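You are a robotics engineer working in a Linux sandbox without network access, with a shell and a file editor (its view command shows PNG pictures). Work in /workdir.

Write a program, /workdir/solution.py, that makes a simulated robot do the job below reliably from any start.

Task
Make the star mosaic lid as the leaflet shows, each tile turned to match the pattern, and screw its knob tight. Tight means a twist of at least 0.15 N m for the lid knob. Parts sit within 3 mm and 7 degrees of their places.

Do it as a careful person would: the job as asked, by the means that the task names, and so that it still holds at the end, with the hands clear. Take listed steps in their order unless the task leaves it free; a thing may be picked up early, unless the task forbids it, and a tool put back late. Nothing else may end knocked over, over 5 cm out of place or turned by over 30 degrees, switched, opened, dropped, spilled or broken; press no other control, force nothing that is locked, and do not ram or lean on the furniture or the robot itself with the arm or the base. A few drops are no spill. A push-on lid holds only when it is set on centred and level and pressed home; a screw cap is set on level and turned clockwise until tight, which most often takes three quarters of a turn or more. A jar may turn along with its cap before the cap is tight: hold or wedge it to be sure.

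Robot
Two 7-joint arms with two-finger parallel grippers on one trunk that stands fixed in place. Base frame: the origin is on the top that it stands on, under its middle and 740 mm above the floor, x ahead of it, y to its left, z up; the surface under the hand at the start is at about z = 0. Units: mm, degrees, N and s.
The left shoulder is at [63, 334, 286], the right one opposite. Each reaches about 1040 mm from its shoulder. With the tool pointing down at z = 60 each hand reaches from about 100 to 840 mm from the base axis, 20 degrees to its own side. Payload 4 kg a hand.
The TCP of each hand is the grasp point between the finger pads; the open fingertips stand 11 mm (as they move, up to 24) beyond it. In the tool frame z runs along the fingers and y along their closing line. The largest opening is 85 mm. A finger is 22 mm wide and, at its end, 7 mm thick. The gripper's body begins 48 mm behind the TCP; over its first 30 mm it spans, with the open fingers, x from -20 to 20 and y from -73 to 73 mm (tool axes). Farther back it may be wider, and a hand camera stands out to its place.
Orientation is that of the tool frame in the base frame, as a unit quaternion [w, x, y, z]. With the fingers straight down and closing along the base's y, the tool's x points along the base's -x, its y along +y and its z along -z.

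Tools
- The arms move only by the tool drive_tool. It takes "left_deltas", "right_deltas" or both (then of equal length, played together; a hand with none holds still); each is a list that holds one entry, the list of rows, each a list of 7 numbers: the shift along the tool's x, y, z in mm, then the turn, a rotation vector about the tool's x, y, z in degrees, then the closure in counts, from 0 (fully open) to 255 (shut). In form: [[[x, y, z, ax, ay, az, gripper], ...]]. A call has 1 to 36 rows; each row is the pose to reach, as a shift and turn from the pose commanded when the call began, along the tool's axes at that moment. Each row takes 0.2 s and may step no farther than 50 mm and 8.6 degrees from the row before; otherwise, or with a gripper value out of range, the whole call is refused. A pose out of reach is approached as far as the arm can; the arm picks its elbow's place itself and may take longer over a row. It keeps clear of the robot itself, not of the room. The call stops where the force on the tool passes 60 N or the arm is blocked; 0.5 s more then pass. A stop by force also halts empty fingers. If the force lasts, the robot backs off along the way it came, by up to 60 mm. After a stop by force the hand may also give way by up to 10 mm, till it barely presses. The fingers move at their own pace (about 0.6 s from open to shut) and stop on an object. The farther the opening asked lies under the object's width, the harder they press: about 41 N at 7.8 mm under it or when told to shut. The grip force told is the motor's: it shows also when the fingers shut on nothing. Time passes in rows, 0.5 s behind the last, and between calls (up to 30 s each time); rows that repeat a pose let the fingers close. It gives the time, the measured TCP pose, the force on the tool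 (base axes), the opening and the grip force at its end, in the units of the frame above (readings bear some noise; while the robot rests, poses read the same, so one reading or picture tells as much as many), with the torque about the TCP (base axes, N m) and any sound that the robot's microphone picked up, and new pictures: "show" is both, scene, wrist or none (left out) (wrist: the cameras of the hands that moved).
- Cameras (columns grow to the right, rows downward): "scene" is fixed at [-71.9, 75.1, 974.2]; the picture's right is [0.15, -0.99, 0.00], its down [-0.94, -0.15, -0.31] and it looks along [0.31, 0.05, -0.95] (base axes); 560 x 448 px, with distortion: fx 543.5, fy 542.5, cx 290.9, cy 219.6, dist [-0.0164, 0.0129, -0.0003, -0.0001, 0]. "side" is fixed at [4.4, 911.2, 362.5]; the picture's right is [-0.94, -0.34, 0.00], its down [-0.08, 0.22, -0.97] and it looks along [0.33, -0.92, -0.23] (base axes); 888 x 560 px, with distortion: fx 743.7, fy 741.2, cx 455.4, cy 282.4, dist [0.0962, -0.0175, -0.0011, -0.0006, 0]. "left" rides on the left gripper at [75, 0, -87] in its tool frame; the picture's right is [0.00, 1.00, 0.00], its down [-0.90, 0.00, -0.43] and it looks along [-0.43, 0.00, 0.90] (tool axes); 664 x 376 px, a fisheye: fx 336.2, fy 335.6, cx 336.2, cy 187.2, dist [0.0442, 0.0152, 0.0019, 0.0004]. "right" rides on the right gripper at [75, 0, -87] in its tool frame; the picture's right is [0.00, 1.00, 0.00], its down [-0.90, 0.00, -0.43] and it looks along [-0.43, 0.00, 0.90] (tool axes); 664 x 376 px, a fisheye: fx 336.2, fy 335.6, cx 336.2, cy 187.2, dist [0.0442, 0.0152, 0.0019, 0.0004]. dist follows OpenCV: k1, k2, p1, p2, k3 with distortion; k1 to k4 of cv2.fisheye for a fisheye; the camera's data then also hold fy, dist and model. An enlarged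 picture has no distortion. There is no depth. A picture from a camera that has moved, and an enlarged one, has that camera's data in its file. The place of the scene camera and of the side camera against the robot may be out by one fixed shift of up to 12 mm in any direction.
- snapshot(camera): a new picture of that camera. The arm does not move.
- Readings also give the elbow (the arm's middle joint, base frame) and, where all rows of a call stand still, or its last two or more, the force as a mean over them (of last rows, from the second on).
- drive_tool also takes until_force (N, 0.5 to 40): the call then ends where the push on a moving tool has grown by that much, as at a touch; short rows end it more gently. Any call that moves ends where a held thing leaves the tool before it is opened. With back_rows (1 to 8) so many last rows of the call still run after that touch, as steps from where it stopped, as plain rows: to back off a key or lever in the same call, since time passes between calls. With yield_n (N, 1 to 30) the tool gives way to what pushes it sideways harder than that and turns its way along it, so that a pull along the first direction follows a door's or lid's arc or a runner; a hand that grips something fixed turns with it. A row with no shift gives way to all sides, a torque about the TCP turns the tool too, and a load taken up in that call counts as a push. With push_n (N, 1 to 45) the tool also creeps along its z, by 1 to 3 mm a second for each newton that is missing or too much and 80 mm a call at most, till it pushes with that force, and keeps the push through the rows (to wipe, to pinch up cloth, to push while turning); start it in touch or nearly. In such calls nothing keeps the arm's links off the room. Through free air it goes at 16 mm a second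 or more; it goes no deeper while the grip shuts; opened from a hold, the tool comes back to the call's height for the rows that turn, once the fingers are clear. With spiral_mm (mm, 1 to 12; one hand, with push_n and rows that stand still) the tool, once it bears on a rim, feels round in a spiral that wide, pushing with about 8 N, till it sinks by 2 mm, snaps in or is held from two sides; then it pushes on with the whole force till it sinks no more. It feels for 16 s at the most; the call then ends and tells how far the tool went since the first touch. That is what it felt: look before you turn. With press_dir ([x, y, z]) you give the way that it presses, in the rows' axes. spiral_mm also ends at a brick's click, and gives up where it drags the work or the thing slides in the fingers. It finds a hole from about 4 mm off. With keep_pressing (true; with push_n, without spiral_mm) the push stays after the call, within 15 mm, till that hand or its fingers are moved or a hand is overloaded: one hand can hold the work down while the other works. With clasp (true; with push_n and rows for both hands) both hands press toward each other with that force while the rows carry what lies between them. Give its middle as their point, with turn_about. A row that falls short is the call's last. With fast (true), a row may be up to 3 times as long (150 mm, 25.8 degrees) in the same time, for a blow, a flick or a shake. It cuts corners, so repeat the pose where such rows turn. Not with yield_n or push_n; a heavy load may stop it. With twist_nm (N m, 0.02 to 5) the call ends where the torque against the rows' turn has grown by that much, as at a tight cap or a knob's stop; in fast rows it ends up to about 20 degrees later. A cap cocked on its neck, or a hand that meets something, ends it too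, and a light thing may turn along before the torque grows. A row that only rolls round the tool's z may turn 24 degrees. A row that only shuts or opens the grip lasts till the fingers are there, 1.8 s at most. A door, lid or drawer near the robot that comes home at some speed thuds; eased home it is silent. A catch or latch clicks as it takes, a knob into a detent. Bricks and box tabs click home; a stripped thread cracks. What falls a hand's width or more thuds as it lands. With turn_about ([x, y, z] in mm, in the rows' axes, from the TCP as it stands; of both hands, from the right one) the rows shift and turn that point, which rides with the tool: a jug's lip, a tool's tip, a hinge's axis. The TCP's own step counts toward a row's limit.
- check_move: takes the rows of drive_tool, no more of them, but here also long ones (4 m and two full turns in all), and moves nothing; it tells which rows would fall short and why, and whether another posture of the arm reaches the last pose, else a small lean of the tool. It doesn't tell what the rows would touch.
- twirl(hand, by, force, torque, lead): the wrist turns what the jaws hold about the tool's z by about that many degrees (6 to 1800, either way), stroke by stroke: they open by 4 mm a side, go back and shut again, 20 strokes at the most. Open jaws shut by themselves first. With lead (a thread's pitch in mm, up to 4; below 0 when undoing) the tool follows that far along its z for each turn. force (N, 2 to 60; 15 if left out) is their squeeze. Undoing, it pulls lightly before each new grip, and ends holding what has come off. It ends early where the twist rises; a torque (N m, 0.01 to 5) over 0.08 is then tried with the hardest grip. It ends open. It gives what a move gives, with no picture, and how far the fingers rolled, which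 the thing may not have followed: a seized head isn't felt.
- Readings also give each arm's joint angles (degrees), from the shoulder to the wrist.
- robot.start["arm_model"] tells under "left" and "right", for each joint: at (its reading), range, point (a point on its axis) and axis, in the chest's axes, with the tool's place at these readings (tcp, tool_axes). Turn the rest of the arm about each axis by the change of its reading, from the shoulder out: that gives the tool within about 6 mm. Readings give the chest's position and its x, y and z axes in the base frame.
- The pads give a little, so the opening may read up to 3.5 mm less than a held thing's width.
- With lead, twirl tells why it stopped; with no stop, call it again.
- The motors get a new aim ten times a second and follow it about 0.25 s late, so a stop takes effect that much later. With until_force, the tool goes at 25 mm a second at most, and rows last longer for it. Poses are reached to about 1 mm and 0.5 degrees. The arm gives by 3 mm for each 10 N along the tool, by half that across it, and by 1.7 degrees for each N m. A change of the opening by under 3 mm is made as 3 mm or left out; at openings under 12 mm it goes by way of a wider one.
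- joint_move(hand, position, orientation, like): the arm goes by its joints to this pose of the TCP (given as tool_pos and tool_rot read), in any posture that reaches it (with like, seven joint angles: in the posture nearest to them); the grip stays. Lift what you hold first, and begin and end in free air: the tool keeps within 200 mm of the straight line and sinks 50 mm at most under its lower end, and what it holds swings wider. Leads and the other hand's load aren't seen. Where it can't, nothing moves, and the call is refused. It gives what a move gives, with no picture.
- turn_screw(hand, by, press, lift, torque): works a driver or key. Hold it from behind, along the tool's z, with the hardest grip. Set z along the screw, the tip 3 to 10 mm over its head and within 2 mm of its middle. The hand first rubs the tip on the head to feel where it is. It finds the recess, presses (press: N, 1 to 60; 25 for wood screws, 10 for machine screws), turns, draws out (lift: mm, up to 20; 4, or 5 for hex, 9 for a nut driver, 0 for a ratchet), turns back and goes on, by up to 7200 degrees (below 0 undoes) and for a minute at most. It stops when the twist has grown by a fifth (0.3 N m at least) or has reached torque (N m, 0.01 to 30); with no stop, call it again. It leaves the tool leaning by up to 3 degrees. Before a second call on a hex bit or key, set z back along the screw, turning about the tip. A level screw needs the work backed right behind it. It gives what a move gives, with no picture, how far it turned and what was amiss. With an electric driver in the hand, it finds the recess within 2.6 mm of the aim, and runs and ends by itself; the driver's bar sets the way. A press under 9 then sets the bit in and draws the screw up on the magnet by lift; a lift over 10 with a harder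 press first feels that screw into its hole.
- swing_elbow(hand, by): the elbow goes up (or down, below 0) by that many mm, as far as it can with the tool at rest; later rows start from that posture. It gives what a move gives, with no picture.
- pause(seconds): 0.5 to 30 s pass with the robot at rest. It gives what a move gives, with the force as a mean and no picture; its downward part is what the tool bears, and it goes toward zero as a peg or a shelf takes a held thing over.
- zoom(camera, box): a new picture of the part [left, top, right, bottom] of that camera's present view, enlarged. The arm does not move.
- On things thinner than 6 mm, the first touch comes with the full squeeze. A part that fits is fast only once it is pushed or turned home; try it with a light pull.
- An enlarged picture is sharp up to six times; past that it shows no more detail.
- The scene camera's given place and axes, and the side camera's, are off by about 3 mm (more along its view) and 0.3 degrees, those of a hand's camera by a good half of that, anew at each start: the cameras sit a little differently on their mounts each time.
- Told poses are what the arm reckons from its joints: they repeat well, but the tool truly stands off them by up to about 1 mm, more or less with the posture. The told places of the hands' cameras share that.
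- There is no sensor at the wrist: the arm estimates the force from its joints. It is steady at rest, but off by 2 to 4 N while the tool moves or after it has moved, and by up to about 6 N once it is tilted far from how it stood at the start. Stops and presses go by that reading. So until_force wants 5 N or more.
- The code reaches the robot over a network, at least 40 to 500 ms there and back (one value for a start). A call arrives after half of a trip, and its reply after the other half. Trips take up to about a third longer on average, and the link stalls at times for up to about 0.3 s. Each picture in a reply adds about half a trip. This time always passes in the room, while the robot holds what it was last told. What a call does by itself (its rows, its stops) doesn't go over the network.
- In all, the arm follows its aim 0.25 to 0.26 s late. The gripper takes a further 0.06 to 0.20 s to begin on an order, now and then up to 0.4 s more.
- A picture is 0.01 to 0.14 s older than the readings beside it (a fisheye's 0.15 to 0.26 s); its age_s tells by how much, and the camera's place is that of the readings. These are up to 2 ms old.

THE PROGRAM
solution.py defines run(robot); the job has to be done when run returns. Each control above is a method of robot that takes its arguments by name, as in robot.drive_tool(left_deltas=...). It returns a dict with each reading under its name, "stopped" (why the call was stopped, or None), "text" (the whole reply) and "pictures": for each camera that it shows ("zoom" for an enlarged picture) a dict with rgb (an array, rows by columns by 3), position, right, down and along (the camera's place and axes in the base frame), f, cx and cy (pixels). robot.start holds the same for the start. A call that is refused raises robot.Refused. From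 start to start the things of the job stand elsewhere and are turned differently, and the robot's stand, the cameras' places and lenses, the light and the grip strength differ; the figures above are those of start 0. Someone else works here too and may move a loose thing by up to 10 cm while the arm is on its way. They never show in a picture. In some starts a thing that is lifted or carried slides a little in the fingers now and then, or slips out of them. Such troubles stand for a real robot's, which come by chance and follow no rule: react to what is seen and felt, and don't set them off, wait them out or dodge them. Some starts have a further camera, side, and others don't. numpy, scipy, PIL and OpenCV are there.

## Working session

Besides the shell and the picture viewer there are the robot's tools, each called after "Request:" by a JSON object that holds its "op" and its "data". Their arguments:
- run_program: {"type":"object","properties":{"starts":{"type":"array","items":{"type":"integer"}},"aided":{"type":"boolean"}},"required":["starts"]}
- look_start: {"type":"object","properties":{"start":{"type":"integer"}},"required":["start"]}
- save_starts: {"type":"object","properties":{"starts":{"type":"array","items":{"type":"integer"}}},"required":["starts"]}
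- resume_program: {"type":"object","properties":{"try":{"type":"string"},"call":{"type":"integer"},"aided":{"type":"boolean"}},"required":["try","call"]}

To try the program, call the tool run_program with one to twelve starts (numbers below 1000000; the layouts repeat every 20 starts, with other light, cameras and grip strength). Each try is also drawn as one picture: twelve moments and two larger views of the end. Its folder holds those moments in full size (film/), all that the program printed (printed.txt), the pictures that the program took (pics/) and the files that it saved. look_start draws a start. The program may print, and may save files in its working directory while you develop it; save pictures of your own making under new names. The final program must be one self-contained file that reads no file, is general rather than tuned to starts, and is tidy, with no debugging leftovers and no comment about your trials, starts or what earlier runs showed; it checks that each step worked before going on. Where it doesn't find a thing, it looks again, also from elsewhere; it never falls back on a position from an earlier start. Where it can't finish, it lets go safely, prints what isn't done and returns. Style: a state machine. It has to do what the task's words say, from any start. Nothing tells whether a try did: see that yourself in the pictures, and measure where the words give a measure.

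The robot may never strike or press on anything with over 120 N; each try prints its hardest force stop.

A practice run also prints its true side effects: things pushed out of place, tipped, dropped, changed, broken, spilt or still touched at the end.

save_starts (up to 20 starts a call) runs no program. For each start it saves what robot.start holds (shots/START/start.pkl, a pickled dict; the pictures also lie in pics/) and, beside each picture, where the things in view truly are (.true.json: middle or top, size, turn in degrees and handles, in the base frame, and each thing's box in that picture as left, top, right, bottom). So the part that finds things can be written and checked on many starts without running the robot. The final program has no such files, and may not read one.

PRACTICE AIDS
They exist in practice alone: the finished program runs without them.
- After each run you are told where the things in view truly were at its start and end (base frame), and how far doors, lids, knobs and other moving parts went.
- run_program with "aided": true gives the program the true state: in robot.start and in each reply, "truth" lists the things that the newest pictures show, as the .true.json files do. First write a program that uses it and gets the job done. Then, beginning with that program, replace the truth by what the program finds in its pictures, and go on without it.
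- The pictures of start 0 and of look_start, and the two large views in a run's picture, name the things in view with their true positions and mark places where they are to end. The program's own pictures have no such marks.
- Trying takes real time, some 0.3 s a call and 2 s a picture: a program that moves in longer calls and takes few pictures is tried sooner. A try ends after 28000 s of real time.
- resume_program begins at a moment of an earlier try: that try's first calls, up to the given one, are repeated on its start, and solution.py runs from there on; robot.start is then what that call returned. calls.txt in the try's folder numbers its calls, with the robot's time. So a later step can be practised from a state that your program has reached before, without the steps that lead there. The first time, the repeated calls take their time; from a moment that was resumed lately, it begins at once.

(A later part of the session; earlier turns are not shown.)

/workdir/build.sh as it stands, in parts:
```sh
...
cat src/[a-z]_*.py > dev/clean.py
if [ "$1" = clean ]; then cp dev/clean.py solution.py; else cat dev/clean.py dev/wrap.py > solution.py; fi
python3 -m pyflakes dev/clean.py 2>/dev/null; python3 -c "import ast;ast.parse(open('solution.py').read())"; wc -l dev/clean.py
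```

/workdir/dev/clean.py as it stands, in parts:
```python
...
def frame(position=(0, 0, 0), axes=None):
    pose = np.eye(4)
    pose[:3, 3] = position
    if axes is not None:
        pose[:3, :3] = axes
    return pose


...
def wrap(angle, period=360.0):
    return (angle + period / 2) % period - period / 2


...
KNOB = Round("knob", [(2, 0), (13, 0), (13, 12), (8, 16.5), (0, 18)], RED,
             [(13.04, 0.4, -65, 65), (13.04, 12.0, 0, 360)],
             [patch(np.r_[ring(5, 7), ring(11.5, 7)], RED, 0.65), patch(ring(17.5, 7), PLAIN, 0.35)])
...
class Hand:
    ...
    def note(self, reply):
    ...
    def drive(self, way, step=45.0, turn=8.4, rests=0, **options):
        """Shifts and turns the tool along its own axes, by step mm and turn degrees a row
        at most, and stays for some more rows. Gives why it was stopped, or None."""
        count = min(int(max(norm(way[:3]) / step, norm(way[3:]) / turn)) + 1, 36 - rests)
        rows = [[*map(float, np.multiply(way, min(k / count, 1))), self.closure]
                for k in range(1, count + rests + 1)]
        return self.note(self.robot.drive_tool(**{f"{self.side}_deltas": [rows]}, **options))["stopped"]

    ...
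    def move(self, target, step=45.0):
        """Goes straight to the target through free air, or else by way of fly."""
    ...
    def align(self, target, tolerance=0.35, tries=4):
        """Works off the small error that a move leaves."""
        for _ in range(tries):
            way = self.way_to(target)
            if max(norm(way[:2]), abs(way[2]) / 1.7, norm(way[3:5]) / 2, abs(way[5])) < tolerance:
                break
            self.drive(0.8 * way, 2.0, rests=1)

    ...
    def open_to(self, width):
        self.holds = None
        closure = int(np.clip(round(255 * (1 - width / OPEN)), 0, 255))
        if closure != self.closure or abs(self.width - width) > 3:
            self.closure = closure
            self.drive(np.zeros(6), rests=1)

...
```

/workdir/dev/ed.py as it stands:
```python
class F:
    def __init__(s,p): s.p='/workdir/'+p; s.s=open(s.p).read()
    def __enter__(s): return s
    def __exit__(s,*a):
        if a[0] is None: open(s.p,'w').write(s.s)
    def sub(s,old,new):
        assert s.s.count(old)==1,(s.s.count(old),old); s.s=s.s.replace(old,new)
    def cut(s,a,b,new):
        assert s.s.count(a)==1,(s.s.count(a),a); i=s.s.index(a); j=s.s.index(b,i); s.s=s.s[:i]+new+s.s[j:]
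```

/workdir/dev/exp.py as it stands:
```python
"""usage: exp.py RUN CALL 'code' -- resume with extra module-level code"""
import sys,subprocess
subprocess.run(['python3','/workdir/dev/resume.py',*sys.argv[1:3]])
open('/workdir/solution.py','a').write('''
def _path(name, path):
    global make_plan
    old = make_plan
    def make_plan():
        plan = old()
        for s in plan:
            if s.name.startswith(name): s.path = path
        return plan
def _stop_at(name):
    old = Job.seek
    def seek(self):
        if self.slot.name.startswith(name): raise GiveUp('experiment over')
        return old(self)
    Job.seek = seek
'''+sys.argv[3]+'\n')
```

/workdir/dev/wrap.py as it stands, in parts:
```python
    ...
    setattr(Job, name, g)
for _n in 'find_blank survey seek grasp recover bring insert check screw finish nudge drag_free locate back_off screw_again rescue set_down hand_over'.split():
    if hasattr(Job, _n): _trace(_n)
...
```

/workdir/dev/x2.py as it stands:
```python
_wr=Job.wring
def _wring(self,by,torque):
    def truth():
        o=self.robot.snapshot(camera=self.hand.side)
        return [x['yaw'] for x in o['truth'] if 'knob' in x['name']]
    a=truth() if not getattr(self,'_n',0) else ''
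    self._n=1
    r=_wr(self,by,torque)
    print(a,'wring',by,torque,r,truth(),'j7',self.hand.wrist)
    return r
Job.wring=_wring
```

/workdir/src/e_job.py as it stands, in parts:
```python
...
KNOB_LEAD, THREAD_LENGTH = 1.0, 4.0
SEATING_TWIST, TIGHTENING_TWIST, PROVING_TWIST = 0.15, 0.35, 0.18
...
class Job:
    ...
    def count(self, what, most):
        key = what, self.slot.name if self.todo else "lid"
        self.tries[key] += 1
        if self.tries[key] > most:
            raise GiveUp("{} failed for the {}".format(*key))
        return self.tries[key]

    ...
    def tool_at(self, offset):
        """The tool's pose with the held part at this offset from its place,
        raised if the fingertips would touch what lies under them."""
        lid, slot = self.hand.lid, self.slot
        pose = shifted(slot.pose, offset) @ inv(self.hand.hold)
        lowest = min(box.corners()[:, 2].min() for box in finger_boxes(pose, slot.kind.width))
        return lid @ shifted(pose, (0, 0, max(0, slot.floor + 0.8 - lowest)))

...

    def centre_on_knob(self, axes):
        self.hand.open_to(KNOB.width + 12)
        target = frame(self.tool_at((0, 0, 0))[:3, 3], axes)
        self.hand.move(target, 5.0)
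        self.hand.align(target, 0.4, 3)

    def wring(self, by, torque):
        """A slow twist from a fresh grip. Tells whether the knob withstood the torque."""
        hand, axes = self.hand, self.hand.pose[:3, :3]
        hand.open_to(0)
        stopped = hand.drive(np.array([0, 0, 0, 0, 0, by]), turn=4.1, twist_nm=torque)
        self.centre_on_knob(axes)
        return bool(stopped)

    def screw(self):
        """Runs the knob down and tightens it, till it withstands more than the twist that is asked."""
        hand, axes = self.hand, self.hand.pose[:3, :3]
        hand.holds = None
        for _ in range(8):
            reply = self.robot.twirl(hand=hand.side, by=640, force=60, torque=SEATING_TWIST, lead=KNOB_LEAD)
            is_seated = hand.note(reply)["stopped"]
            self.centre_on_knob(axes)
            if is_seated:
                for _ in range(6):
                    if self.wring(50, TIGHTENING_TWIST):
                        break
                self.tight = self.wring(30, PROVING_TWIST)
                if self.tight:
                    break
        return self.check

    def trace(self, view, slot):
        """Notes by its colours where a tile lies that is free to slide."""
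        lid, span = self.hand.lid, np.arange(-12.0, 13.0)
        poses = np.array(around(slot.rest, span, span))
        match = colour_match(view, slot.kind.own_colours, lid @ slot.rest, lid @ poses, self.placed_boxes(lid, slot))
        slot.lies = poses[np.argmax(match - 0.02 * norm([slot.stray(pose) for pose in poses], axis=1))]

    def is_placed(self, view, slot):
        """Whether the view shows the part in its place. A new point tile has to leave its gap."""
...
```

Request:
{"op": "resume_program", "data": {"try": "024_start37", "call": 493, "aided": true}}

```text
start 37: the program ran to its end; ended at 1105 s after 40 calls; force stops 0; side effects: none; picture: runs/030_start37/film.png
truly, at the start (base frame, mm): frame bar middle [217.0, 230.0, 44.0], turned -90.0 degrees; frame bar middle [275.0, 230.0, 44.0], turned -90.0 degrees; frame bar middle [333.0, 230.0, 44.0], turned -90.0 degrees; frame bar middle [391.0, 230.0, 44.0], turned -90.0 degrees; centre tile middle [282.0, -168.0, 34.0], turned -90.0 degrees; point tile middle [212.0, -100.0, 34.0], turned 0.0 degrees; point tile middle [212.0, -236.0, 34.0], turned -90.0 degrees; point tile middle [282.0, -236.0, 34.0], turned -180.0 degrees; point tile middle [352.0, -168.0, 34.0], turned -90.0 degrees; corner tile middle [212.0, -168.0, 34.0], turned 90.0 degrees; corner tile middle [282.0, -100.0, 34.0], turned 0.0 degrees; corner tile middle [352.0, -100.0, 34.0], turned -90.0 degrees; corner tile middle [352.0, -236.0, 34.0], turned 0.0 degrees; wooden collar middle [407.0, 60.0, 32.0], turned -90.0 degrees; lid knob middle [407.0, -10.0, 36.0], turned -90.0 degrees; mosaic lid leaflet middle [587.0, 25.0, 133.0], turned -90.0 degrees
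truly, at the end (base frame, mm): frame bar middle [220.0, 18.0, 47.0], turned -91.0 degrees; frame bar middle [266.0, 78.0, 47.0], turned -1.0 degrees; frame bar middle [279.0, -27.0, 47.0], turned 179.0 degrees; frame bar middle [325.0, 32.0, 47.0], turned -91.0 degrees; centre tile middle [272.0, 25.0, 46.0], turned -91.0 degrees; point tile middle [242.0, 25.0, 46.0], turned 89.0 degrees; point tile middle [272.0, -5.0, 46.0], turned 179.0 degrees; point tile middle [273.0, 55.0, 46.0], turned -1.0 degrees; point tile middle [303.0, 24.0, 46.0], turned -91.0 degrees; corner tile middle [302.0, -6.0, 46.0], turned -91.0 degrees; corner tile middle [243.0, 55.0, 46.0], turned 89.0 degrees; corner tile middle [303.0, 54.0, 46.0], turned -1.0 degrees; corner tile middle [242.0, -5.0, 46.0], turned 179.0 degrees; wooden collar middle [272.0, 25.0, 58.0], turned -91.0 degrees; lid knob middle [272.0, 25.0, 72.0], turned -95.0 degrees; white tray middle [177.0, -785.0, 15.0], turned -90.0 degrees
[-92.0] wring 50 0.35 False [-94.0] j7 16.4
 wring 50 0.35 False [-94.0] j7 16.3
 wring 50 0.35 True [-94.0] j7 16.0
 wring 30 0.18 True [-95.0] j7 16.0
calls 533 real 388 {}
```

```bash
cd /workdir && PYTHONPATH=dev python3 - <<'E'
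from ed import F
with F('src/e_job.py') as f:
    f.cut('''    def screw(self):''','''    def trace(self''','''    def screw(self):
        """Runs the knob down until the twist rises."""
        hand, axes = self.hand, self.hand.pose[:3, :3]
        hand.holds = None
        for _ in range(4):
            reply = self.robot.twirl(hand=hand.side, by=640, force=60, torque=SEATING_TWIST, lead=KNOB_LEAD)
            is_seated = hand.note(reply)["stopped"]
            self.centre_on_knob(axes)
            if is_seated:
                return self.tighten
        return self.check

    def tighten(self):
        """Twists till the torque has stopped it three times; a weak grip slides and gains a little
        with each stroke. The knob then has to withstand more than the twist that is asked."""
        self.count("tightening", 6)
        stops = 0
        for _ in range(12):
            stops += self.wring(60, TIGHTENING_TWIST)
            if stops == 3:
                break
        self.tight = self.wring(30, PROVING_TWIST) or self.wring(30, PROVING_TWIST)
        return self.check if self.tight else self.screw

''')
with F('dev/wrap.py') as f:
    f.sub("check screw finish","check screw tighten finish")
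E
python3 dev/exp.py 024_start37 493 "$(cat dev/x2.py)"
```

```text
1625 dev/clean.py
resume at call 493 screw 14
```

Request:
{"op": "resume_program", "data": {"try": "024_start37", "call": 493, "aided": true}}

```text
start 37: the program ran to its end; ended at 1388 s after 196 calls; force stops 0; side effects: none; picture: runs/031_start37/film.png
truly, at the start (base frame, mm): frame bar middle [217.0, 230.0, 44.0], turned -90.0 degrees; frame bar middle [275.0, 230.0, 44.0], turned -90.0 degrees; frame bar middle [333.0, 230.0, 44.0], turned -90.0 degrees; frame bar middle [391.0, 230.0, 44.0], turned -90.0 degrees; centre tile middle [282.0, -168.0, 34.0], turned -90.0 degrees; point tile middle [212.0, -100.0, 34.0], turned 0.0 degrees; point tile middle [212.0, -236.0, 34.0], turned -90.0 degrees; point tile middle [282.0, -236.0, 34.0], turned -180.0 degrees; point tile middle [352.0, -168.0, 34.0], turned -90.0 degrees; corner tile middle [212.0, -168.0, 34.0], turned 90.0 degrees; corner tile middle [282.0, -100.0, 34.0], turned 0.0 degrees; corner tile middle [352.0, -100.0, 34.0], turned -90.0 degrees; corner tile middle [352.0, -236.0, 34.0], turned 0.0 degrees; wooden collar middle [407.0, 60.0, 32.0], turned -90.0 degrees; lid knob middle [407.0, -10.0, 36.0], turned -90.0 degrees; mosaic lid leaflet middle [587.0, 25.0, 133.0], turned -90.0 degrees
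truly, at the end (base frame, mm): frame bar middle [220.0, 18.0, 47.0], turned -91.0 degrees; frame bar middle [266.0, 78.0, 47.0], turned 0.0 degrees; frame bar middle [279.0, -28.0, 47.0], turned 179.0 degrees; frame bar middle [325.0, 31.0, 47.0], turned -91.0 degrees; centre tile middle [273.0, 25.0, 46.0], turned -91.0 degrees; point tile middle [243.0, 25.0, 46.0], turned 89.0 degrees; point tile middle [273.0, -6.0, 46.0], turned 179.0 degrees; point tile middle [273.0, 55.0, 46.0], turned -1.0 degrees; point tile middle [303.0, 24.0, 46.0], turned -91.0 degrees; corner tile middle [303.0, -6.0, 46.0], turned -91.0 degrees; corner tile middle [243.0, 55.0, 46.0], turned 90.0 degrees; corner tile middle [303.0, 54.0, 46.0], turned -1.0 degrees; corner tile middle [243.0, -5.0, 46.0], turned 179.0 degrees; wooden collar middle [273.0, 25.0, 58.0], turned -92.0 degrees; lid knob middle [272.0, 25.0, 72.0], turned -100.0 degrees; white tray middle [177.0, -785.0, 15.0], turned -90.0 degrees
[-91.0] wring 60 0.35 False [-94.0] j7 15.9
 wring 60 0.35 False [-94.0] j7 15.6
 wring 60 0.35 True [-93.0] j7 15.4
 wring 60 0.35 False [-95.0] j7 15.4
 wring 60 0.35 False [-95.0] j7 15.1
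 wring 60 0.35 False [-95.0] j7 14.4
 wring 60 0.35 True [-96.0] j7 13.8
 wring 60 0.35 False [-96.0] j7 13.7
 wring 60 0.35 False [-96.0] j7 13.5
 wring 60 0.35 False [-97.0] j7 13.5
 wring 60 0.35 False [-97.0] j7 13.8
 wring 60 0.35 False [-97.0] j7 13.9
 wring 30 0.18 False [-97.0] j7 13.7
 wring 30 0.18 False [-97.0] j7 13.5
 wring 60 0.35 False [-98.0] j7 12.5
 wring 60 0.35 False [-98.0] j7 12.8
 wring 60 0.35 False [-98.0] j7 12.4
 wring 60 0.35 False [-98.0] j7 12.3
 wring 60 0.35 False [-99.0] j7 12.1
 wring 60 0.35 True [-98.0] j7 12.1
 wring 60 0.35 False [-99.0] j7 11.9
 wring 60 0.35 False [-99.0] j7 12.1
 wring 60 0.35 False [-99.0] j7 11.7
 wring 60 0.35 False [-100.0] j7 11.5
 wring 60 0.35 False [-100.0] j7 12.3
 wring 60 0.35 False [-100.0] j7 12.6
 wring 30 0.18 True [-100.0] j7 12.5
calls 689 real 801 {}
```

```bash
cd /workdir && PYTHONPATH=dev python3 - <<'E'
from ed import F
with F('src/e_job.py') as f:
    f.cut('''    def centre_on_knob(self''','''    def trace(self''','''    def centre_on_knob(self, axes):
        self.hand.open_to(KNOB.width + 12)
        target = frame(self.tool_at((0, 0, 0))[:3, 3], axes)
        self.hand.move(target, 5.0)
        self.hand.align(target, 0.6, 2)

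    def screw(self):
        """Runs the knob down until the twist rises."""
        hand, axes = self.hand, self.hand.pose[:3, :3]
        hand.holds = None
        for _ in range(4):
            reply = self.robot.twirl(hand=hand.side, by=640, force=60, torque=SEATING_TWIST, lead=KNOB_LEAD)
            is_seated = hand.note(reply)["stopped"]
            self.centre_on_knob(axes)
            if is_seated:
                return self.tighten
        return self.check

    def tighten(self):
        """Twists till the torque stops three strokes in a row; a weak grip slides instead, and gains
        a little with each. The knob then has to withstand more than the twist that is asked."""
        self.count("tightening", 3)
        hand, axes, stops = self.hand, self.hand.pose[:3, :3], 0

        def withstands(torque):
            hand.open_to(0)
            stopped = hand.drive(np.array([0, 0, 0, 0, 0, 60.0]), turn=4.1, twist_nm=torque)
            self.centre_on_knob(axes)
            return bool(stopped)

        for _ in range(24):
            stops = stops + 1 if withstands(TIGHTENING_TWIST) else 0
            if stops == 3:
                break
        self.tight = any(withstands(PROVING_TWIST) for _ in range(6))
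        return self.check if self.tight else self.screw

''')
E
./build.sh; awk 'length>120' dev/clean.py
```

```text
1624 dev/clean.py
```

Request:
{"op": "run_program", "data": {"starts": [60,61,62,63,64,65,66,67,68,69,77,79]}}

```text
start 60: the program ran to its end; ended at 1105 s after 526 calls; force stops 0; side effects: none; picture: runs/032_start60/film.png
truly, at the start (base frame, mm): frame bar middle [217.0, 330.0, 44.0], turned -90.0 degrees; frame bar middle [275.0, 330.0, 44.0], turned -90.0 degrees; frame bar middle [333.0, 330.0, 44.0], turned -90.0 degrees; frame bar middle [391.0, 330.0, 44.0], turned -90.0 degrees; centre tile middle [282.0, -68.0, 34.0], turned -90.0 degrees; point tile middle [212.0, 0.0, 34.0], turned 0.0 degrees; point tile middle [212.0, -136.0, 34.0], turned -90.0 degrees; point tile middle [282.0, -136.0, 34.0], turned 180.0 degrees; point tile middle [352.0, -68.0, 34.0], turned -90.0 degrees; corner tile middle [212.0, -68.0, 34.0], turned 90.0 degrees; corner tile middle [282.0, 0.0, 34.0], turned 0.0 degrees; corner tile middle [352.0, 0.0, 34.0], turned -90.0 degrees; corner tile middle [352.0, -136.0, 34.0], turned 0.0 degrees; wooden collar middle [407.0, 160.0, 32.0], turned -90.0 degrees; lid knob middle [407.0, 90.0, 36.0], turned -90.0 degrees; mosaic lid leaflet middle [583.0, 215.0, 133.0], turned -89.0 degrees
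truly, at the end (base frame, mm): frame bar middle [220.0, 117.0, 47.0], turned -89.0 degrees; frame bar middle [280.0, 73.0, 47.0], turned 0.0 degrees; frame bar middle [325.0, 133.0, 47.0], turned -89.0 degrees; frame bar middle [265.0, 178.0, 47.0], turned -179.0 degrees; centre tile middle [272.0, 125.0, 46.0], turned -90.0 degrees; point tile middle [272.0, 95.0, 46.0], turned -180.0 degrees; point tile middle [242.0, 125.0, 46.0], turned 90.0 degrees; point tile middle [272.0, 156.0, 46.0], turned 1.0 degrees; point tile middle [302.0, 126.0, 46.0], turned -89.0 degrees; corner tile middle [242.0, 95.0, 46.0], turned -180.0 degrees; corner tile middle [302.0, 95.0, 46.0], turned -90.0 degrees; corner tile middle [302.0, 156.0, 46.0], turned 1.0 degrees; corner tile middle [242.0, 155.0, 46.0], turned 91.0 degrees; wooden collar middle [272.0, 125.0, 58.0], turned -90.0 degrees; lid knob middle [272.0, 125.0, 72.0], turned -104.0 degrees; white tray middle [177.0, -685.0, 15.0], turned -90.0 degrees
calls 526 real 1034 {}

start 61: the program ran to its end; ended at 1009 s after 504 calls; force stops 0; side effects: none; picture: runs/032_start61/film.png
truly, at the start (base frame, mm): frame bar middle [217.0, 230.0, 44.0], turned -90.0 degrees; frame bar middle [275.0, 230.0, 44.0], turned -90.0 degrees; frame bar middle [333.0, 230.0, 44.0], turned -90.0 degrees; frame bar middle [391.0, 230.0, 44.0], turned -90.0 degrees; centre tile middle [282.0, -168.0, 34.0], turned -90.0 degrees; point tile middle [212.0, -100.0, 34.0], turned 0.0 degrees; point tile middle [212.0, -236.0, 34.0], turned -90.0 degrees; point tile middle [282.0, -236.0, 34.0], turned -180.0 degrees; point tile middle [352.0, -168.0, 34.0], turned -90.0 degrees; corner tile middle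 [212.0, -168.0, 34.0], turned 90.0 degrees; corner tile middle [282.0, -100.0, 34.0], turned 0.0 degrees; corner tile middle [352.0, -100.0, 34.0], turned -90.0 degrees; corner tile middle [352.0, -236.0, 34.0], turned 0.0 degrees; wooden collar middle [407.0, 60.0, 32.0], turned -90.0 degrees; lid knob middle [407.0, -10.0, 36.0], turned -90.0 degrees; mosaic lid leaflet middle [592.0, 66.0, 133.0], turned -92.0 degrees
truly, at the end (base frame, mm): frame bar middle [219.0, 18.0, 47.0], turned -90.0 degrees; frame bar middle [324.0, 33.0, 47.0], turned -90.0 degrees; frame bar middle [264.0, 78.0, 47.0], turned -180.0 degrees; frame bar middle [279.0, -27.0, 47.0], turned -180.0 degrees; centre tile middle [272.0, 25.0, 46.0], turned -90.0 degrees; point tile middle [272.0, 56.0, 46.0], turned 0.0 degrees; point tile middle [241.0, 26.0, 46.0], turned 90.0 degrees; point tile middle [271.0, -5.0, 46.0], turned -180.0 degrees; point tile middle [302.0, 25.0, 46.0], turned -90.0 degrees; corner tile middle [241.0, -5.0, 46.0], turned -180.0 degrees; corner tile middle [302.0, 55.0, 46.0], turned 0.0 degrees; corner tile middle [242.0, 56.0, 46.0], turned 90.0 degrees; corner tile middle [302.0, -5.0, 46.0], turned -90.0 degrees; wooden collar middle [272.0, 26.0, 58.0], turned -90.0 degrees; lid knob middle [272.0, 25.0, 72.0], turned -102.0 degrees; white tray middle [177.0, -785.0, 15.0], turned -90.0 degrees
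calls 504 real 971 {}

start 62: the program ran to its end; ended at 1358 s after 646 calls; force stops 0; side effects: none; picture: runs/032_start62/film.png
truly, at the start (base frame, mm): frame bar middle [217.0, 180.0, 44.0], turned -90.0 degrees; frame bar middle [275.0, 180.0, 44.0], turned -90.0 degrees; frame bar middle [333.0, 180.0, 44.0], turned -90.0 degrees; frame bar middle [391.0, 180.0, 44.0], turned -90.0 degrees; centre tile middle [282.0, -218.0, 34.0], turned -90.0 degrees; point tile middle [212.0, -150.0, 34.0], turned 0.0 degrees; point tile middle [212.0, -286.0, 34.0], turned -90.0 degrees; point tile middle [282.0, -286.0, 34.0], turned 180.0 degrees; point tile middle [352.0, -218.0, 34.0], turned -90.0 degrees; corner tile middle [212.0, -218.0, 34.0], turned 90.0 degrees; corner tile middle [282.0, -150.0, 34.0], turned 0.0 degrees; corner tile middle [352.0, -150.0, 34.0], turned -90.0 degrees; corner tile middle [352.0, -286.0, 34.0], turned 0.0 degrees; wooden collar middle [407.0, 10.0, 32.0], turned -90.0 degrees; lid knob middle [407.0, -60.0, 36.0], turned -90.0 degrees; mosaic lid leaflet middle [594.0, -12.0, 133.0], turned -88.0 degrees
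truly, at the end (base frame, mm): frame bar middle [219.0, -33.0, 47.0], turned -89.0 degrees; frame bar middle [325.0, -17.0, 47.0], turned -89.0 degrees; frame bar middle [280.0, -77.0, 47.0], turned -179.0 degrees; frame bar middle [264.0, 28.0, 47.0], turned -179.0 degrees; centre tile middle [272.0, -25.0, 46.0], turned -89.0 degrees; point tile middle [241.0, -25.0, 46.0], turned 90.0 degrees; point tile middle [272.0, -55.0, 46.0], turned -179.0 degrees; point tile middle [272.0, 5.0, 46.0], turned 1.0 degrees; point tile middle [303.0, -24.0, 46.0], turned -89.0 degrees; corner tile middle [302.0, -55.0, 46.0], turned -89.0 degrees; corner tile middle [302.0, 6.0, 46.0], turned 1.0 degrees; corner tile middle [242.0, 5.0, 46.0], turned 90.0 degrees; corner tile middle [242.0, -55.0, 46.0], turned -180.0 degrees; wooden collar middle [272.0, -25.0, 58.0], turned -89.0 degrees; lid knob middle [272.0, -25.0, 72.0], turned -100.0 degrees
calls 646 real 1181 {}

start 63: the program ran to its end; ended at 1129 s after 581 calls; force stops 0; side effects: none; picture: runs/032_start63/film.png
truly, at the start (base frame, mm): frame bar middle [217.0, 230.0, 44.0], turned -90.0 degrees; frame bar middle [275.0, 230.0, 44.0], turned -90.0 degrees; frame bar middle [333.0, 230.0, 44.0], turned -90.0 degrees; frame bar middle [391.0, 230.0, 44.0], turned -90.0 degrees; centre tile middle [282.0, -168.0, 34.0], turned -90.0 degrees; point tile middle [212.0, -100.0, 34.0], turned 0.0 degrees; point tile middle [212.0, -236.0, 34.0], turned -90.0 degrees; point tile middle [282.0, -236.0, 34.0], turned -180.0 degrees; point tile middle [352.0, -168.0, 34.0], turned -90.0 degrees; corner tile middle [212.0, -168.0, 34.0], turned 90.0 degrees; corner tile middle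 [282.0, -100.0, 34.0], turned 0.0 degrees; corner tile middle [352.0, -100.0, 34.0], turned -90.0 degrees; corner tile middle [352.0, -236.0, 34.0], turned 0.0 degrees; wooden collar middle [407.0, 60.0, 32.0], turned -90.0 degrees; lid knob middle [407.0, -10.0, 36.0], turned -90.0 degrees; mosaic lid leaflet middle [592.0, 4.0, 133.0], turned -90.0 degrees
truly, at the end (base frame, mm): frame bar middle [220.0, 18.0, 47.0], turned -89.0 degrees; frame bar middle [265.0, 78.0, 47.0], turned 1.0 degrees; frame bar middle [280.0, -27.0, 47.0], turned 0.0 degrees; frame bar middle [325.0, 33.0, 47.0], turned -89.0 degrees; centre tile middle [272.0, 25.0, 46.0], turned -90.0 degrees; point tile middle [242.0, 26.0, 46.0], turned 90.0 degrees; point tile middle [273.0, -5.0, 46.0], turned -179.0 degrees; point tile middle [272.0, 56.0, 46.0], turned 1.0 degrees; point tile middle [303.0, 26.0, 46.0], turned -89.0 degrees; corner tile middle [242.0, 56.0, 46.0], turned 91.0 degrees; corner tile middle [303.0, -4.0, 46.0], turned -89.0 degrees; corner tile middle [302.0, 56.0, 46.0], turned 1.0 degrees; corner tile middle [243.0, -5.0, 46.0], turned -179.0 degrees; wooden collar middle [272.0, 26.0, 58.0], turned -91.0 degrees; lid knob middle [272.0, 25.0, 72.0], turned -105.0 degrees; white tray middle [177.0, -785.0, 15.0], turned -90.0 degrees
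calls 581 real 1151 {}

start 64: the program ran to its end; ended at 1037 s after 551 calls; force stops 0; side effects: none; picture: runs/032_start64/film.png
truly, at the start (base frame, mm): frame bar middle [267.0, 230.0, 44.0], turned -90.0 degrees; frame bar middle [325.0, 230.0, 44.0], turned -90.0 degrees; frame bar middle [383.0, 230.0, 44.0], turned -90.0 degrees; frame bar middle [441.0, 230.0, 44.0], turned -90.0 degrees; centre tile middle [332.0, -168.0, 34.0], turned -90.0 degrees; point tile middle [262.0, -100.0, 34.0], turned 0.0 degrees; point tile middle [262.0, -236.0, 34.0], turned -90.0 degrees; point tile middle [332.0, -236.0, 34.0], turned -180.0 degrees; point tile middle [402.0, -168.0, 34.0], turned -90.0 degrees; corner tile middle [262.0, -168.0, 34.0], turned 90.0 degrees; corner tile middle [332.0, -100.0, 34.0], turned 0.0 degrees; corner tile middle [402.0, -100.0, 34.0], turned -90.0 degrees; corner tile middle [402.0, -236.0, 34.0], turned 0.0 degrees; wooden collar middle [457.0, 60.0, 32.0], turned -90.0 degrees; lid knob middle [457.0, -10.0, 36.0], turned -90.0 degrees; lid blank middle [322.0, 25.0, 50.0], turned -90.0 degrees
truly, at the end (base frame, mm): frame bar middle [270.0, 17.0, 47.0], turned -89.0 degrees; frame bar middle [375.0, 33.0, 47.0], turned -89.0 degrees; frame bar middle [330.0, -27.0, 47.0], turned 1.0 degrees; frame bar middle [314.0, 78.0, 47.0], turned -179.0 degrees; centre tile middle [322.0, 25.0, 46.0], turned -90.0 degrees; point tile middle [323.0, -5.0, 46.0], turned -179.0 degrees; point tile middle [292.0, 25.0, 46.0], turned 91.0 degrees; point tile middle [353.0, 26.0, 46.0], turned -89.0 degrees; point tile middle [322.0, 56.0, 46.0], turned 1.0 degrees; corner tile middle [293.0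, -5.0, 46.0], turned -179.0 degrees; corner tile middle [352.0, 56.0, 46.0], turned 1.0 degrees; corner tile middle [292.0, 55.0, 46.0], turned 90.0 degrees; corner tile middle [353.0, -5.0, 46.0], turned -90.0 degrees; wooden collar middle [322.0, 26.0, 58.0], turned -90.0 degrees; lid knob middle [322.0, 25.0, 72.0], turned -107.0 degrees; white tray middle [227.0, -785.0, 15.0], turned -90.0 degrees
calls 551 real 1007 {}

start 65: the program ran to its end; ended at 979 s after 506 calls; force stops 0; side effects: none; picture: runs/032_start65/film.png
truly, at the start (base frame, mm): frame bar middle [267.0, 230.0, 44.0], turned -90.0 degrees; frame bar middle [325.0, 230.0, 44.0], turned -90.0 degrees; frame bar middle [383.0, 230.0, 44.0], turned -90.0 degrees; frame bar middle [441.0, 230.0, 44.0], turned -90.0 degrees; centre tile middle [332.0, -168.0, 34.0], turned -90.0 degrees; point tile middle [262.0, -100.0, 34.0], turned 0.0 degrees; point tile middle [262.0, -236.0, 34.0], turned -90.0 degrees; point tile middle [332.0, -236.0, 34.0], turned -180.0 degrees; point tile middle [402.0, -168.0, 34.0], turned -90.0 degrees; corner tile middle [262.0, -168.0, 34.0], turned 90.0 degrees; corner tile middle [332.0, -100.0, 34.0], turned 0.0 degrees; corner tile middle [402.0, -100.0, 34.0], turned -90.0 degrees; corner tile middle [402.0, -236.0, 34.0], turned 0.0 degrees; wooden collar middle [457.0, 60.0, 32.0], turned -90.0 degrees; lid knob middle [457.0, -10.0, 36.0], turned -90.0 degrees; mosaic lid leaflet middle [646.0, 27.0, 133.0], turned -90.0 degrees
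truly, at the end (base frame, mm): frame bar middle [270.0, 18.0, 47.0], turned -89.0 degrees; frame bar middle [314.0, 78.0, 47.0], turned 0.0 degrees; frame bar middle [330.0, -28.0, 47.0], turned 1.0 degrees; frame bar middle [375.0, 33.0, 47.0], turned -89.0 degrees; centre tile middle [322.0, 25.0, 46.0], turned -90.0 degrees; point tile middle [292.0, 25.0, 46.0], turned 90.0 degrees; point tile middle [323.0, -5.0, 46.0], turned -180.0 degrees; point tile middle [322.0, 56.0, 46.0], turned 0.0 degrees; point tile middle [352.0, 25.0, 46.0], turned -89.0 degrees; corner tile middle [292.0, 55.0, 46.0], turned 90.0 degrees; corner tile middle [352.0, 56.0, 46.0], turned 1.0 degrees; corner tile middle [293.0, -5.0, 46.0], turned -180.0 degrees; corner tile middle [353.0, -5.0, 46.0], turned -90.0 degrees; wooden collar middle [322.0, 26.0, 58.0], turned -91.0 degrees; lid knob middle [322.0, 25.0, 72.0], turned -99.0 degrees; white tray middle [227.0, -785.0, 15.0], turned -90.0 degrees
calls 506 real 1012 {}

start 66: the program ran to its end; ended at 1048 s after 497 calls; force stops 0; side effects: none; picture: runs/032_start66/film.png
truly, at the start (base frame, mm): frame bar middle [217.0, 230.0, 44.0], turned -90.0 degrees; frame bar middle [275.0, 230.0, 44.0], turned -90.0 degrees; frame bar middle [333.0, 230.0, 44.0], turned -90.0 degrees; frame bar middle [391.0, 230.0, 44.0], turned -90.0 degrees; centre tile middle [282.0, -168.0, 34.0], turned -90.0 degrees; point tile middle [212.0, -100.0, 34.0], turned 0.0 degrees; point tile middle [212.0, -236.0, 34.0], turned -90.0 degrees; point tile middle [282.0, -236.0, 34.0], turned -180.0 degrees; point tile middle [352.0, -168.0, 34.0], turned -90.0 degrees; corner tile middle [212.0, -168.0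, 34.0], turned 90.0 degrees; corner tile middle [282.0, -100.0, 34.0], turned 0.0 degrees; corner tile middle [352.0, -100.0, 34.0], turned -90.0 degrees; corner tile middle [352.0, -236.0, 34.0], turned 0.0 degrees; wooden collar middle [407.0, 60.0, 32.0], turned -90.0 degrees; lid knob middle [407.0, -10.0, 36.0], turned -90.0 degrees; mosaic lid leaflet middle [598.0, -5.0, 133.0], turned -90.0 degrees
truly, at the end (base frame, mm): frame bar middle [219.0, 18.0, 47.0], turned -89.0 degrees; frame bar middle [264.0, 78.0, 47.0], turned 1.0 degrees; frame bar middle [280.0, -27.0, 47.0], turned -179.0 degrees; frame bar middle [324.0, 33.0, 47.0], turned -89.0 degrees; centre tile middle [271.0, 26.0, 46.0], turned -89.0 degrees; point tile middle [241.0, 25.0, 46.0], turned 91.0 degrees; point tile middle [272.0, -4.0, 46.0], turned -179.0 degrees; point tile middle [272.0, 56.0, 46.0], turned 1.0 degrees; point tile middle [302.0, 26.0, 46.0], turned -89.0 degrees; corner tile middle [303.0, -4.0, 46.0], turned -89.0 degrees; corner tile middle [302.0, 56.0, 46.0], turned 1.0 degrees; corner tile middle [242.0, 55.0, 46.0], turned 91.0 degrees; corner tile middle [242.0, -5.0, 46.0], turned -179.0 degrees; wooden collar middle [272.0, 26.0, 58.0], turned -89.0 degrees; lid knob middle [272.0, 25.0, 72.0], turned -100.0 degrees; white tray middle [177.0, -785.0, 15.0], turned -90.0 degrees
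calls 497 real 968 {}

start 67: the program ran to its end; ended at 950 s after 495 calls; force stops 0; side effects: none; picture: runs/032_start67/film.png
truly, at the start (base frame, mm): frame bar middle [217.0, 230.0, 44.0], turned -90.0 degrees; frame bar middle [275.0, 230.0, 44.0], turned -90.0 degrees; frame bar middle [333.0, 230.0, 44.0], turned -90.0 degrees; frame bar middle [391.0, 230.0, 44.0], turned -90.0 degrees; centre tile middle [282.0, -168.0, 34.0], turned -90.0 degrees; point tile middle [212.0, -100.0, 34.0], turned 0.0 degrees; point tile middle [212.0, -236.0, 34.0], turned -90.0 degrees; point tile middle [282.0, -236.0, 34.0], turned -180.0 degrees; point tile middle [352.0, -168.0, 34.0], turned -90.0 degrees; corner tile middle [212.0, -168.0, 34.0], turned 90.0 degrees; corner tile middle [282.0, -100.0, 34.0], turned 0.0 degrees; corner tile middle [352.0, -100.0, 34.0], turned -90.0 degrees; corner tile middle [352.0, -236.0, 34.0], turned 0.0 degrees; wooden collar middle [407.0, 60.0, 32.0], turned -90.0 degrees; lid knob middle [407.0, -10.0, 36.0], turned -90.0 degrees; mosaic lid leaflet middle [583.0, 25.0, 133.0], turned -89.0 degrees
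truly, at the end (base frame, mm): frame bar middle [220.0, 17.0, 47.0], turned -89.0 degrees; frame bar middle [280.0, -27.0, 47.0], turned 1.0 degrees; frame bar middle [264.0, 78.0, 47.0], turned -179.0 degrees; frame bar middle [325.0, 33.0, 47.0], turned -89.0 degrees; centre tile middle [272.0, 26.0, 46.0], turned -89.0 degrees; point tile middle [242.0, 25.0, 46.0], turned 91.0 degrees; point tile middle [272.0, -5.0, 46.0], turned -179.0 degrees; point tile middle [271.0, 56.0, 46.0], turned 1.0 degrees; point tile middle [302.0, 26.0, 46.0], turned -89.0 degrees; corner tile middle [241.0, 55.0, 46.0], turned 91.0 degrees; corner tile middle [302.0, -4.0, 46.0], turned -89.0 degrees; corner tile middle [301.0, 56.0, 46.0], turned 1.0 degrees; corner tile middle [242.0, -5.0, 46.0], turned -179.0 degrees; wooden collar middle [272.0, 26.0, 58.0], turned -90.0 degrees; lid knob middle [272.0, 25.0, 72.0], turned -109.0 degrees; white tray middle [177.0, -785.0, 15.0], turned -90.0 degrees
calls 495 real 913 {}

start 68: the program ran to its end; ended at 1184 s after 563 calls; force stops 0; side effects: none; picture: runs/032_start68/film.png
truly, at the start (base frame, mm): frame bar middle [217.0, 230.0, 44.0], turned -90.0 degrees; frame bar middle [275.0, 230.0, 44.0], turned -90.0 degrees; frame bar middle [333.0, 230.0, 44.0], turned -90.0 degrees; frame bar middle [391.0, 230.0, 44.0], turned -90.0 degrees; centre tile middle [282.0, -168.0, 34.0], turned -90.0 degrees; point tile middle [212.0, -100.0, 34.0], turned 0.0 degrees; point tile middle [212.0, -236.0, 34.0], turned -90.0 degrees; point tile middle [282.0, -236.0, 34.0], turned 180.0 degrees; point tile middle [352.0, -168.0, 34.0], turned -90.0 degrees; corner tile middle [212.0, -168.0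, 34.0], turned 90.0 degrees; corner tile middle [282.0, -100.0, 34.0], turned 0.0 degrees; corner tile middle [352.0, -100.0, 34.0], turned -90.0 degrees; corner tile middle [352.0, -236.0, 34.0], turned 0.0 degrees; wooden collar middle [407.0, 60.0, 32.0], turned -90.0 degrees; lid knob middle [407.0, -10.0, 36.0], turned -90.0 degrees; lid blank middle [272.0, 25.0, 50.0], turned -90.0 degrees
truly, at the end (base frame, mm): frame bar middle [219.0, 18.0, 47.0], turned -90.0 degrees; frame bar middle [279.0, -28.0, 47.0], turned 0.0 degrees; frame bar middle [265.0, 78.0, 47.0], turned 0.0 degrees; frame bar middle [325.0, 32.0, 47.0], turned -90.0 degrees; centre tile middle [272.0, 26.0, 46.0], turned -91.0 degrees; point tile middle [272.0, -5.0, 46.0], turned 180.0 degrees; point tile middle [241.0, 26.0, 46.0], turned 90.0 degrees; point tile middle [302.0, 25.0, 46.0], turned -90.0 degrees; point tile middle [272.0, 56.0, 46.0], turned 0.0 degrees; corner tile middle [242.0, 56.0, 46.0], turned 90.0 degrees; corner tile middle [302.0, 55.0, 46.0], turned 0.0 degrees; corner tile middle [302.0, -5.0, 46.0], turned -90.0 degrees; corner tile middle [242.0, -4.0, 46.0], turned 180.0 degrees; wooden collar middle [272.0, 26.0, 58.0], turned -91.0 degrees; lid knob middle [272.0, 25.0, 72.0], turned -101.0 degrees; white tray middle [177.0, -785.0, 15.0], turned -90.0 degrees
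calls 563 real 1105 {}

start 69: the program ran to its end; ended at 1043 s after 500 calls; force stops 0; side effects: none; picture: runs/032_start69/film.png
truly, at the start (base frame, mm): frame bar middle [217.0, 180.0, 44.0], turned -90.0 degrees; frame bar middle [275.0, 180.0, 44.0], turned -90.0 degrees; frame bar middle [333.0, 180.0, 44.0], turned -90.0 degrees; frame bar middle [391.0, 180.0, 44.0], turned -90.0 degrees; centre tile middle [282.0, -218.0, 34.0], turned -90.0 degrees; point tile middle [212.0, -150.0, 34.0], turned 0.0 degrees; point tile middle [212.0, -286.0, 34.0], turned -90.0 degrees; point tile middle [282.0, -286.0, 34.0], turned -180.0 degrees; point tile middle [352.0, -218.0, 34.0], turned -90.0 degrees; corner tile middle [212.0, -218.0, 34.0], turned 90.0 degrees; corner tile middle [282.0, -150.0, 34.0], turned 0.0 degrees; corner tile middle [352.0, -150.0, 34.0], turned -90.0 degrees; corner tile middle [352.0, -286.0, 34.0], turned 0.0 degrees; wooden collar middle [407.0, 10.0, 32.0], turned -90.0 degrees; lid knob middle [407.0, -60.0, 36.0], turned -90.0 degrees; lid blank middle [272.0, -25.0, 50.0], turned -90.0 degrees
truly, at the end (base frame, mm): frame bar middle [220.0, -32.0, 47.0], turned -90.0 degrees; frame bar middle [280.0, -77.0, 47.0], turned 0.0 degrees; frame bar middle [325.0, -17.0, 47.0], turned -90.0 degrees; frame bar middle [265.0, 28.0, 47.0], turned 0.0 degrees; centre tile middle [272.0, -25.0, 46.0], turned -90.0 degrees; point tile middle [242.0, -24.0, 46.0], turned 90.0 degrees; point tile middle [273.0, 5.0, 46.0], turned 0.0 degrees; point tile middle [272.0, -55.0, 46.0], turned 180.0 degrees; point tile middle [303.0, -25.0, 46.0], turned -90.0 degrees; corner tile middle [242.0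, -55.0, 46.0], turned 180.0 degrees; corner tile middle [243.0, 6.0, 46.0], turned 90.0 degrees; corner tile middle [303.0, 5.0, 46.0], turned 0.0 degrees; corner tile middle [303.0, -55.0, 46.0], turned -90.0 degrees; wooden collar middle [273.0, -24.0, 58.0], turned -91.0 degrees; lid knob middle [272.0, -25.0, 72.0], turned -102.0 degrees
calls 500 real 1003 {}

start 77: the program ran to its end; ended at 1437 s after 715 calls; force stops 0; side effects: none; picture: runs/032_start77/film.png
truly, at the start (base frame, mm): frame bar middle [217.0, 230.0, 44.0], turned -90.0 degrees; frame bar middle [275.0, 230.0, 44.0], turned -90.0 degrees; frame bar middle [333.0, 230.0, 44.0], turned -90.0 degrees; frame bar middle [391.0, 230.0, 44.0], turned -90.0 degrees; centre tile middle [282.0, -168.0, 34.0], turned -90.0 degrees; point tile middle [212.0, -100.0, 34.0], turned 0.0 degrees; point tile middle [212.0, -236.0, 34.0], turned -90.0 degrees; point tile middle [282.0, -236.0, 34.0], turned -180.0 degrees; point tile middle [352.0, -168.0, 34.0], turned -90.0 degrees; corner tile middle [212.0, -168.0, 34.0], turned 90.0 degrees; corner tile middle [282.0, -100.0, 34.0], turned 0.0 degrees; corner tile middle [352.0, -100.0, 34.0], turned -90.0 degrees; corner tile middle [352.0, -236.0, 34.0], turned 0.0 degrees; wooden collar middle [407.0, 60.0, 32.0], turned -90.0 degrees; lid knob middle [407.0, -10.0, 36.0], turned -90.0 degrees; mosaic lid leaflet middle [587.0, 25.0, 133.0], turned -90.0 degrees
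truly, at the end (base frame, mm): frame bar middle [220.0, 18.0, 47.0], turned 91.0 degrees; frame bar middle [265.0, 78.0, 47.0], turned -179.0 degrees; frame bar middle [280.0, -28.0, 47.0], turned 0.0 degrees; frame bar middle [325.0, 33.0, 47.0], turned -89.0 degrees; centre tile middle [272.0, 25.0, 46.0], turned -90.0 degrees; point tile middle [242.0, 25.0, 46.0], turned 90.0 degrees; point tile middle [273.0, -5.0, 46.0], turned -179.0 degrees; point tile middle [303.0, 25.0, 46.0], turned -89.0 degrees; point tile middle [273.0, 55.0, 46.0], turned 1.0 degrees; corner tile middle [243.0, -5.0, 46.0], turned -179.0 degrees; corner tile middle [303.0, 56.0, 46.0], turned 1.0 degrees; corner tile middle [303.0, -5.0, 46.0], turned -89.0 degrees; corner tile middle [242.0, 55.0, 46.0], turned 91.0 degrees; wooden collar middle [273.0, 26.0, 58.0], turned -91.0 degrees; lid knob middle [272.0, 25.0, 72.0], turned -107.0 degrees; white tray middle [177.0, -785.0, 15.0], turned -90.0 degrees
calls 715 real 1454 {}

start 79: the program ran to its end; ended at 1156 s after 557 calls; force stops 0; side effects: none; picture: runs/032_start79/film.png
truly, at the start (base frame, mm): frame bar middle [217.0, 230.0, 44.0], turned -90.0 degrees; frame bar middle [275.0, 230.0, 44.0], turned -90.0 degrees; frame bar middle [333.0, 230.0, 44.0], turned -90.0 degrees; frame bar middle [391.0, 230.0, 44.0], turned -90.0 degrees; centre tile middle [282.0, -168.0, 34.0], turned -90.0 degrees; point tile middle [212.0, -100.0, 34.0], turned 0.0 degrees; point tile middle [212.0, -236.0, 34.0], turned -90.0 degrees; point tile middle [282.0, -236.0, 34.0], turned -180.0 degrees; point tile middle [352.0, -168.0, 34.0], turned -90.0 degrees; corner tile middle [212.0, -168.0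, 34.0], turned 90.0 degrees; corner tile middle [282.0, -100.0, 34.0], turned 0.0 degrees; corner tile middle [352.0, -100.0, 34.0], turned -90.0 degrees; corner tile middle [352.0, -236.0, 34.0], turned 0.0 degrees; wooden collar middle [407.0, 60.0, 32.0], turned -90.0 degrees; lid knob middle [407.0, -10.0, 36.0], turned -90.0 degrees; lid blank middle [272.0, 25.0, 50.0], turned -90.0 degrees
truly, at the end (base frame, mm): frame bar middle [220.0, 17.0, 47.0], turned 91.0 degrees; frame bar middle [265.0, 78.0, 47.0], turned 1.0 degrees; frame bar middle [325.0, 33.0, 47.0], turned -89.0 degrees; frame bar middle [280.0, -27.0, 47.0], turned -179.0 degrees; centre tile middle [273.0, 25.0, 46.0], turned -90.0 degrees; point tile middle [273.0, -5.0, 46.0], turned -179.0 degrees; point tile middle [243.0, 25.0, 46.0], turned 90.0 degrees; point tile middle [303.0, 26.0, 46.0], turned -89.0 degrees; point tile middle [273.0, 56.0, 46.0], turned 1.0 degrees; corner tile middle [242.0, 55.0, 46.0], turned 90.0 degrees; corner tile middle [303.0, 56.0, 46.0], turned 1.0 degrees; corner tile middle [303.0, -4.0, 46.0], turned -89.0 degrees; corner tile middle [243.0, -5.0, 46.0], turned -180.0 degrees; wooden collar middle [272.0, 26.0, 58.0], turned -90.0 degrees; lid knob middle [272.0, 25.0, 72.0], turned -100.0 degrees; white tray middle [177.0, -785.0, 15.0], turned -90.0 degrees
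calls 557 real 1131 {}
```

```bash
cd /workdir && cat dev/seq.sh; for d in runs/032_start*; do echo "== $d: $(grep -E '^(RECOVER|LOCATE|RESCUE|NUDGE|DRAG|SET_DOWN|HAND_OVER|BACK_OFF|SCREW_AGAIN|SURVEY|TIGHTEN)' $d/log.txt | tr '\n' ',' | cut -c1-400)"; echo "   twists: $(grep -E "twist_nm" $d/log.txt | sed -E 's/.*twist_nm.: ([0-9.]+).*STOP.*/\1S/; s/.*twist_nm.: ([0-9.]+).*/\1-/' | sed 's/0.35//' | tr -d '\n')  sounds: $(grep -o 'SOUND.*' $d/log.txt | tr '\n' ',') refused: $(grep -c REFUSED $d/log.txt)"; done
```

```text
#!/bin/bash
for d in /workdir/runs/$1*; do echo -n "$(basename $d): "; grep -E "^[A-Z]|RAISED|passed its limit|was blocked" $d/log.txt | sed -E 's/^([A-Z_]+) .*/\1/; s/.*RAISED ([A-Za-z]+).*/!\1/; s/.*(passed its limit|was blocked).*/!FORCE/' | tr '\n' ' ' | sed -E 's/SEEK GRASP BRING INSERT (SCREW )?CHECK /./g; s/FIND_BLANK SURVEY //; s/SEEK GRASP BRING !Slipped RECOVER/ !slip/g; s/  +/ /g' | cut -c1-${W:-600}; echo; done
== runs/032_start60: SURVEY far bar,SURVEY near right corner tile,LOCATE near right corner tile,TIGHTEN knob,
   twists: SSS0.18S  sounds:  refused: 0
== runs/032_start61: SURVEY far bar,TIGHTEN knob,
   twists: SSS0.18S  sounds:  refused: 0
== runs/032_start62: SURVEY far bar,RECOVER near left corner tile,LOCATE near left corner tile,RECOVER near left corner tile,LOCATE near left corner tile,LOCATE near left corner tile,RECOVER near left corner tile,LOCATE near left corner tile,RESCUE near left corner tile,SET_DOWN near left corner tile,LOCATE near left corner tile,RECOVER near left corner tile,TIGHTEN knob,
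   twists: SSS0.18S  sounds:  refused: 0
== runs/032_start63: SURVEY far bar,SURVEY right point tile,TIGHTEN knob,
   twists: ---S---SS---SSS0.18S  sounds:  refused: 0
== runs/032_start64: SURVEY far bar,SURVEY far point tile,TIGHTEN knob,
   twists: SS--S-SSS0.18S  sounds:  refused: 0
== runs/032_start65: SURVEY far bar,TIGHTEN knob,
   twists: -SS---SS-SSS0.18S  sounds:  refused: 0
== runs/032_start66: SURVEY far bar,TIGHTEN knob,
   twists: SSS0.18S  sounds:  refused: 0
== runs/032_start67: SURVEY far bar,TIGHTEN knob,
   twists: S-SSS0.18S  sounds:  refused: 0
== runs/032_start68: SURVEY far bar,RECOVER far right corner tile,LOCATE far right corner tile,TIGHTEN knob,
   twists: -S--S-SSS0.18S  sounds:  refused: 0
== runs/032_start69: SURVEY far bar,TIGHTEN knob,
   twists: S-SSS0.18S  sounds:  refused: 0
== runs/032_start77: SURVEY far bar,RECOVER far right corner tile,LOCATE far right corner tile,LOCATE far right corner tile,RESCUE far right corner tile,SET_DOWN far right corner tile,LOCATE far right corner tile,SURVEY near left corner tile,TIGHTEN knob,
   twists: ----SS---S------S-------0.18S  sounds:  refused: 0
== runs/032_start79: SURVEY far bar,SURVEY far point tile,TIGHTEN knob,
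   twists: S-S-S-SSS0.18S  sounds:  refused: 0
```

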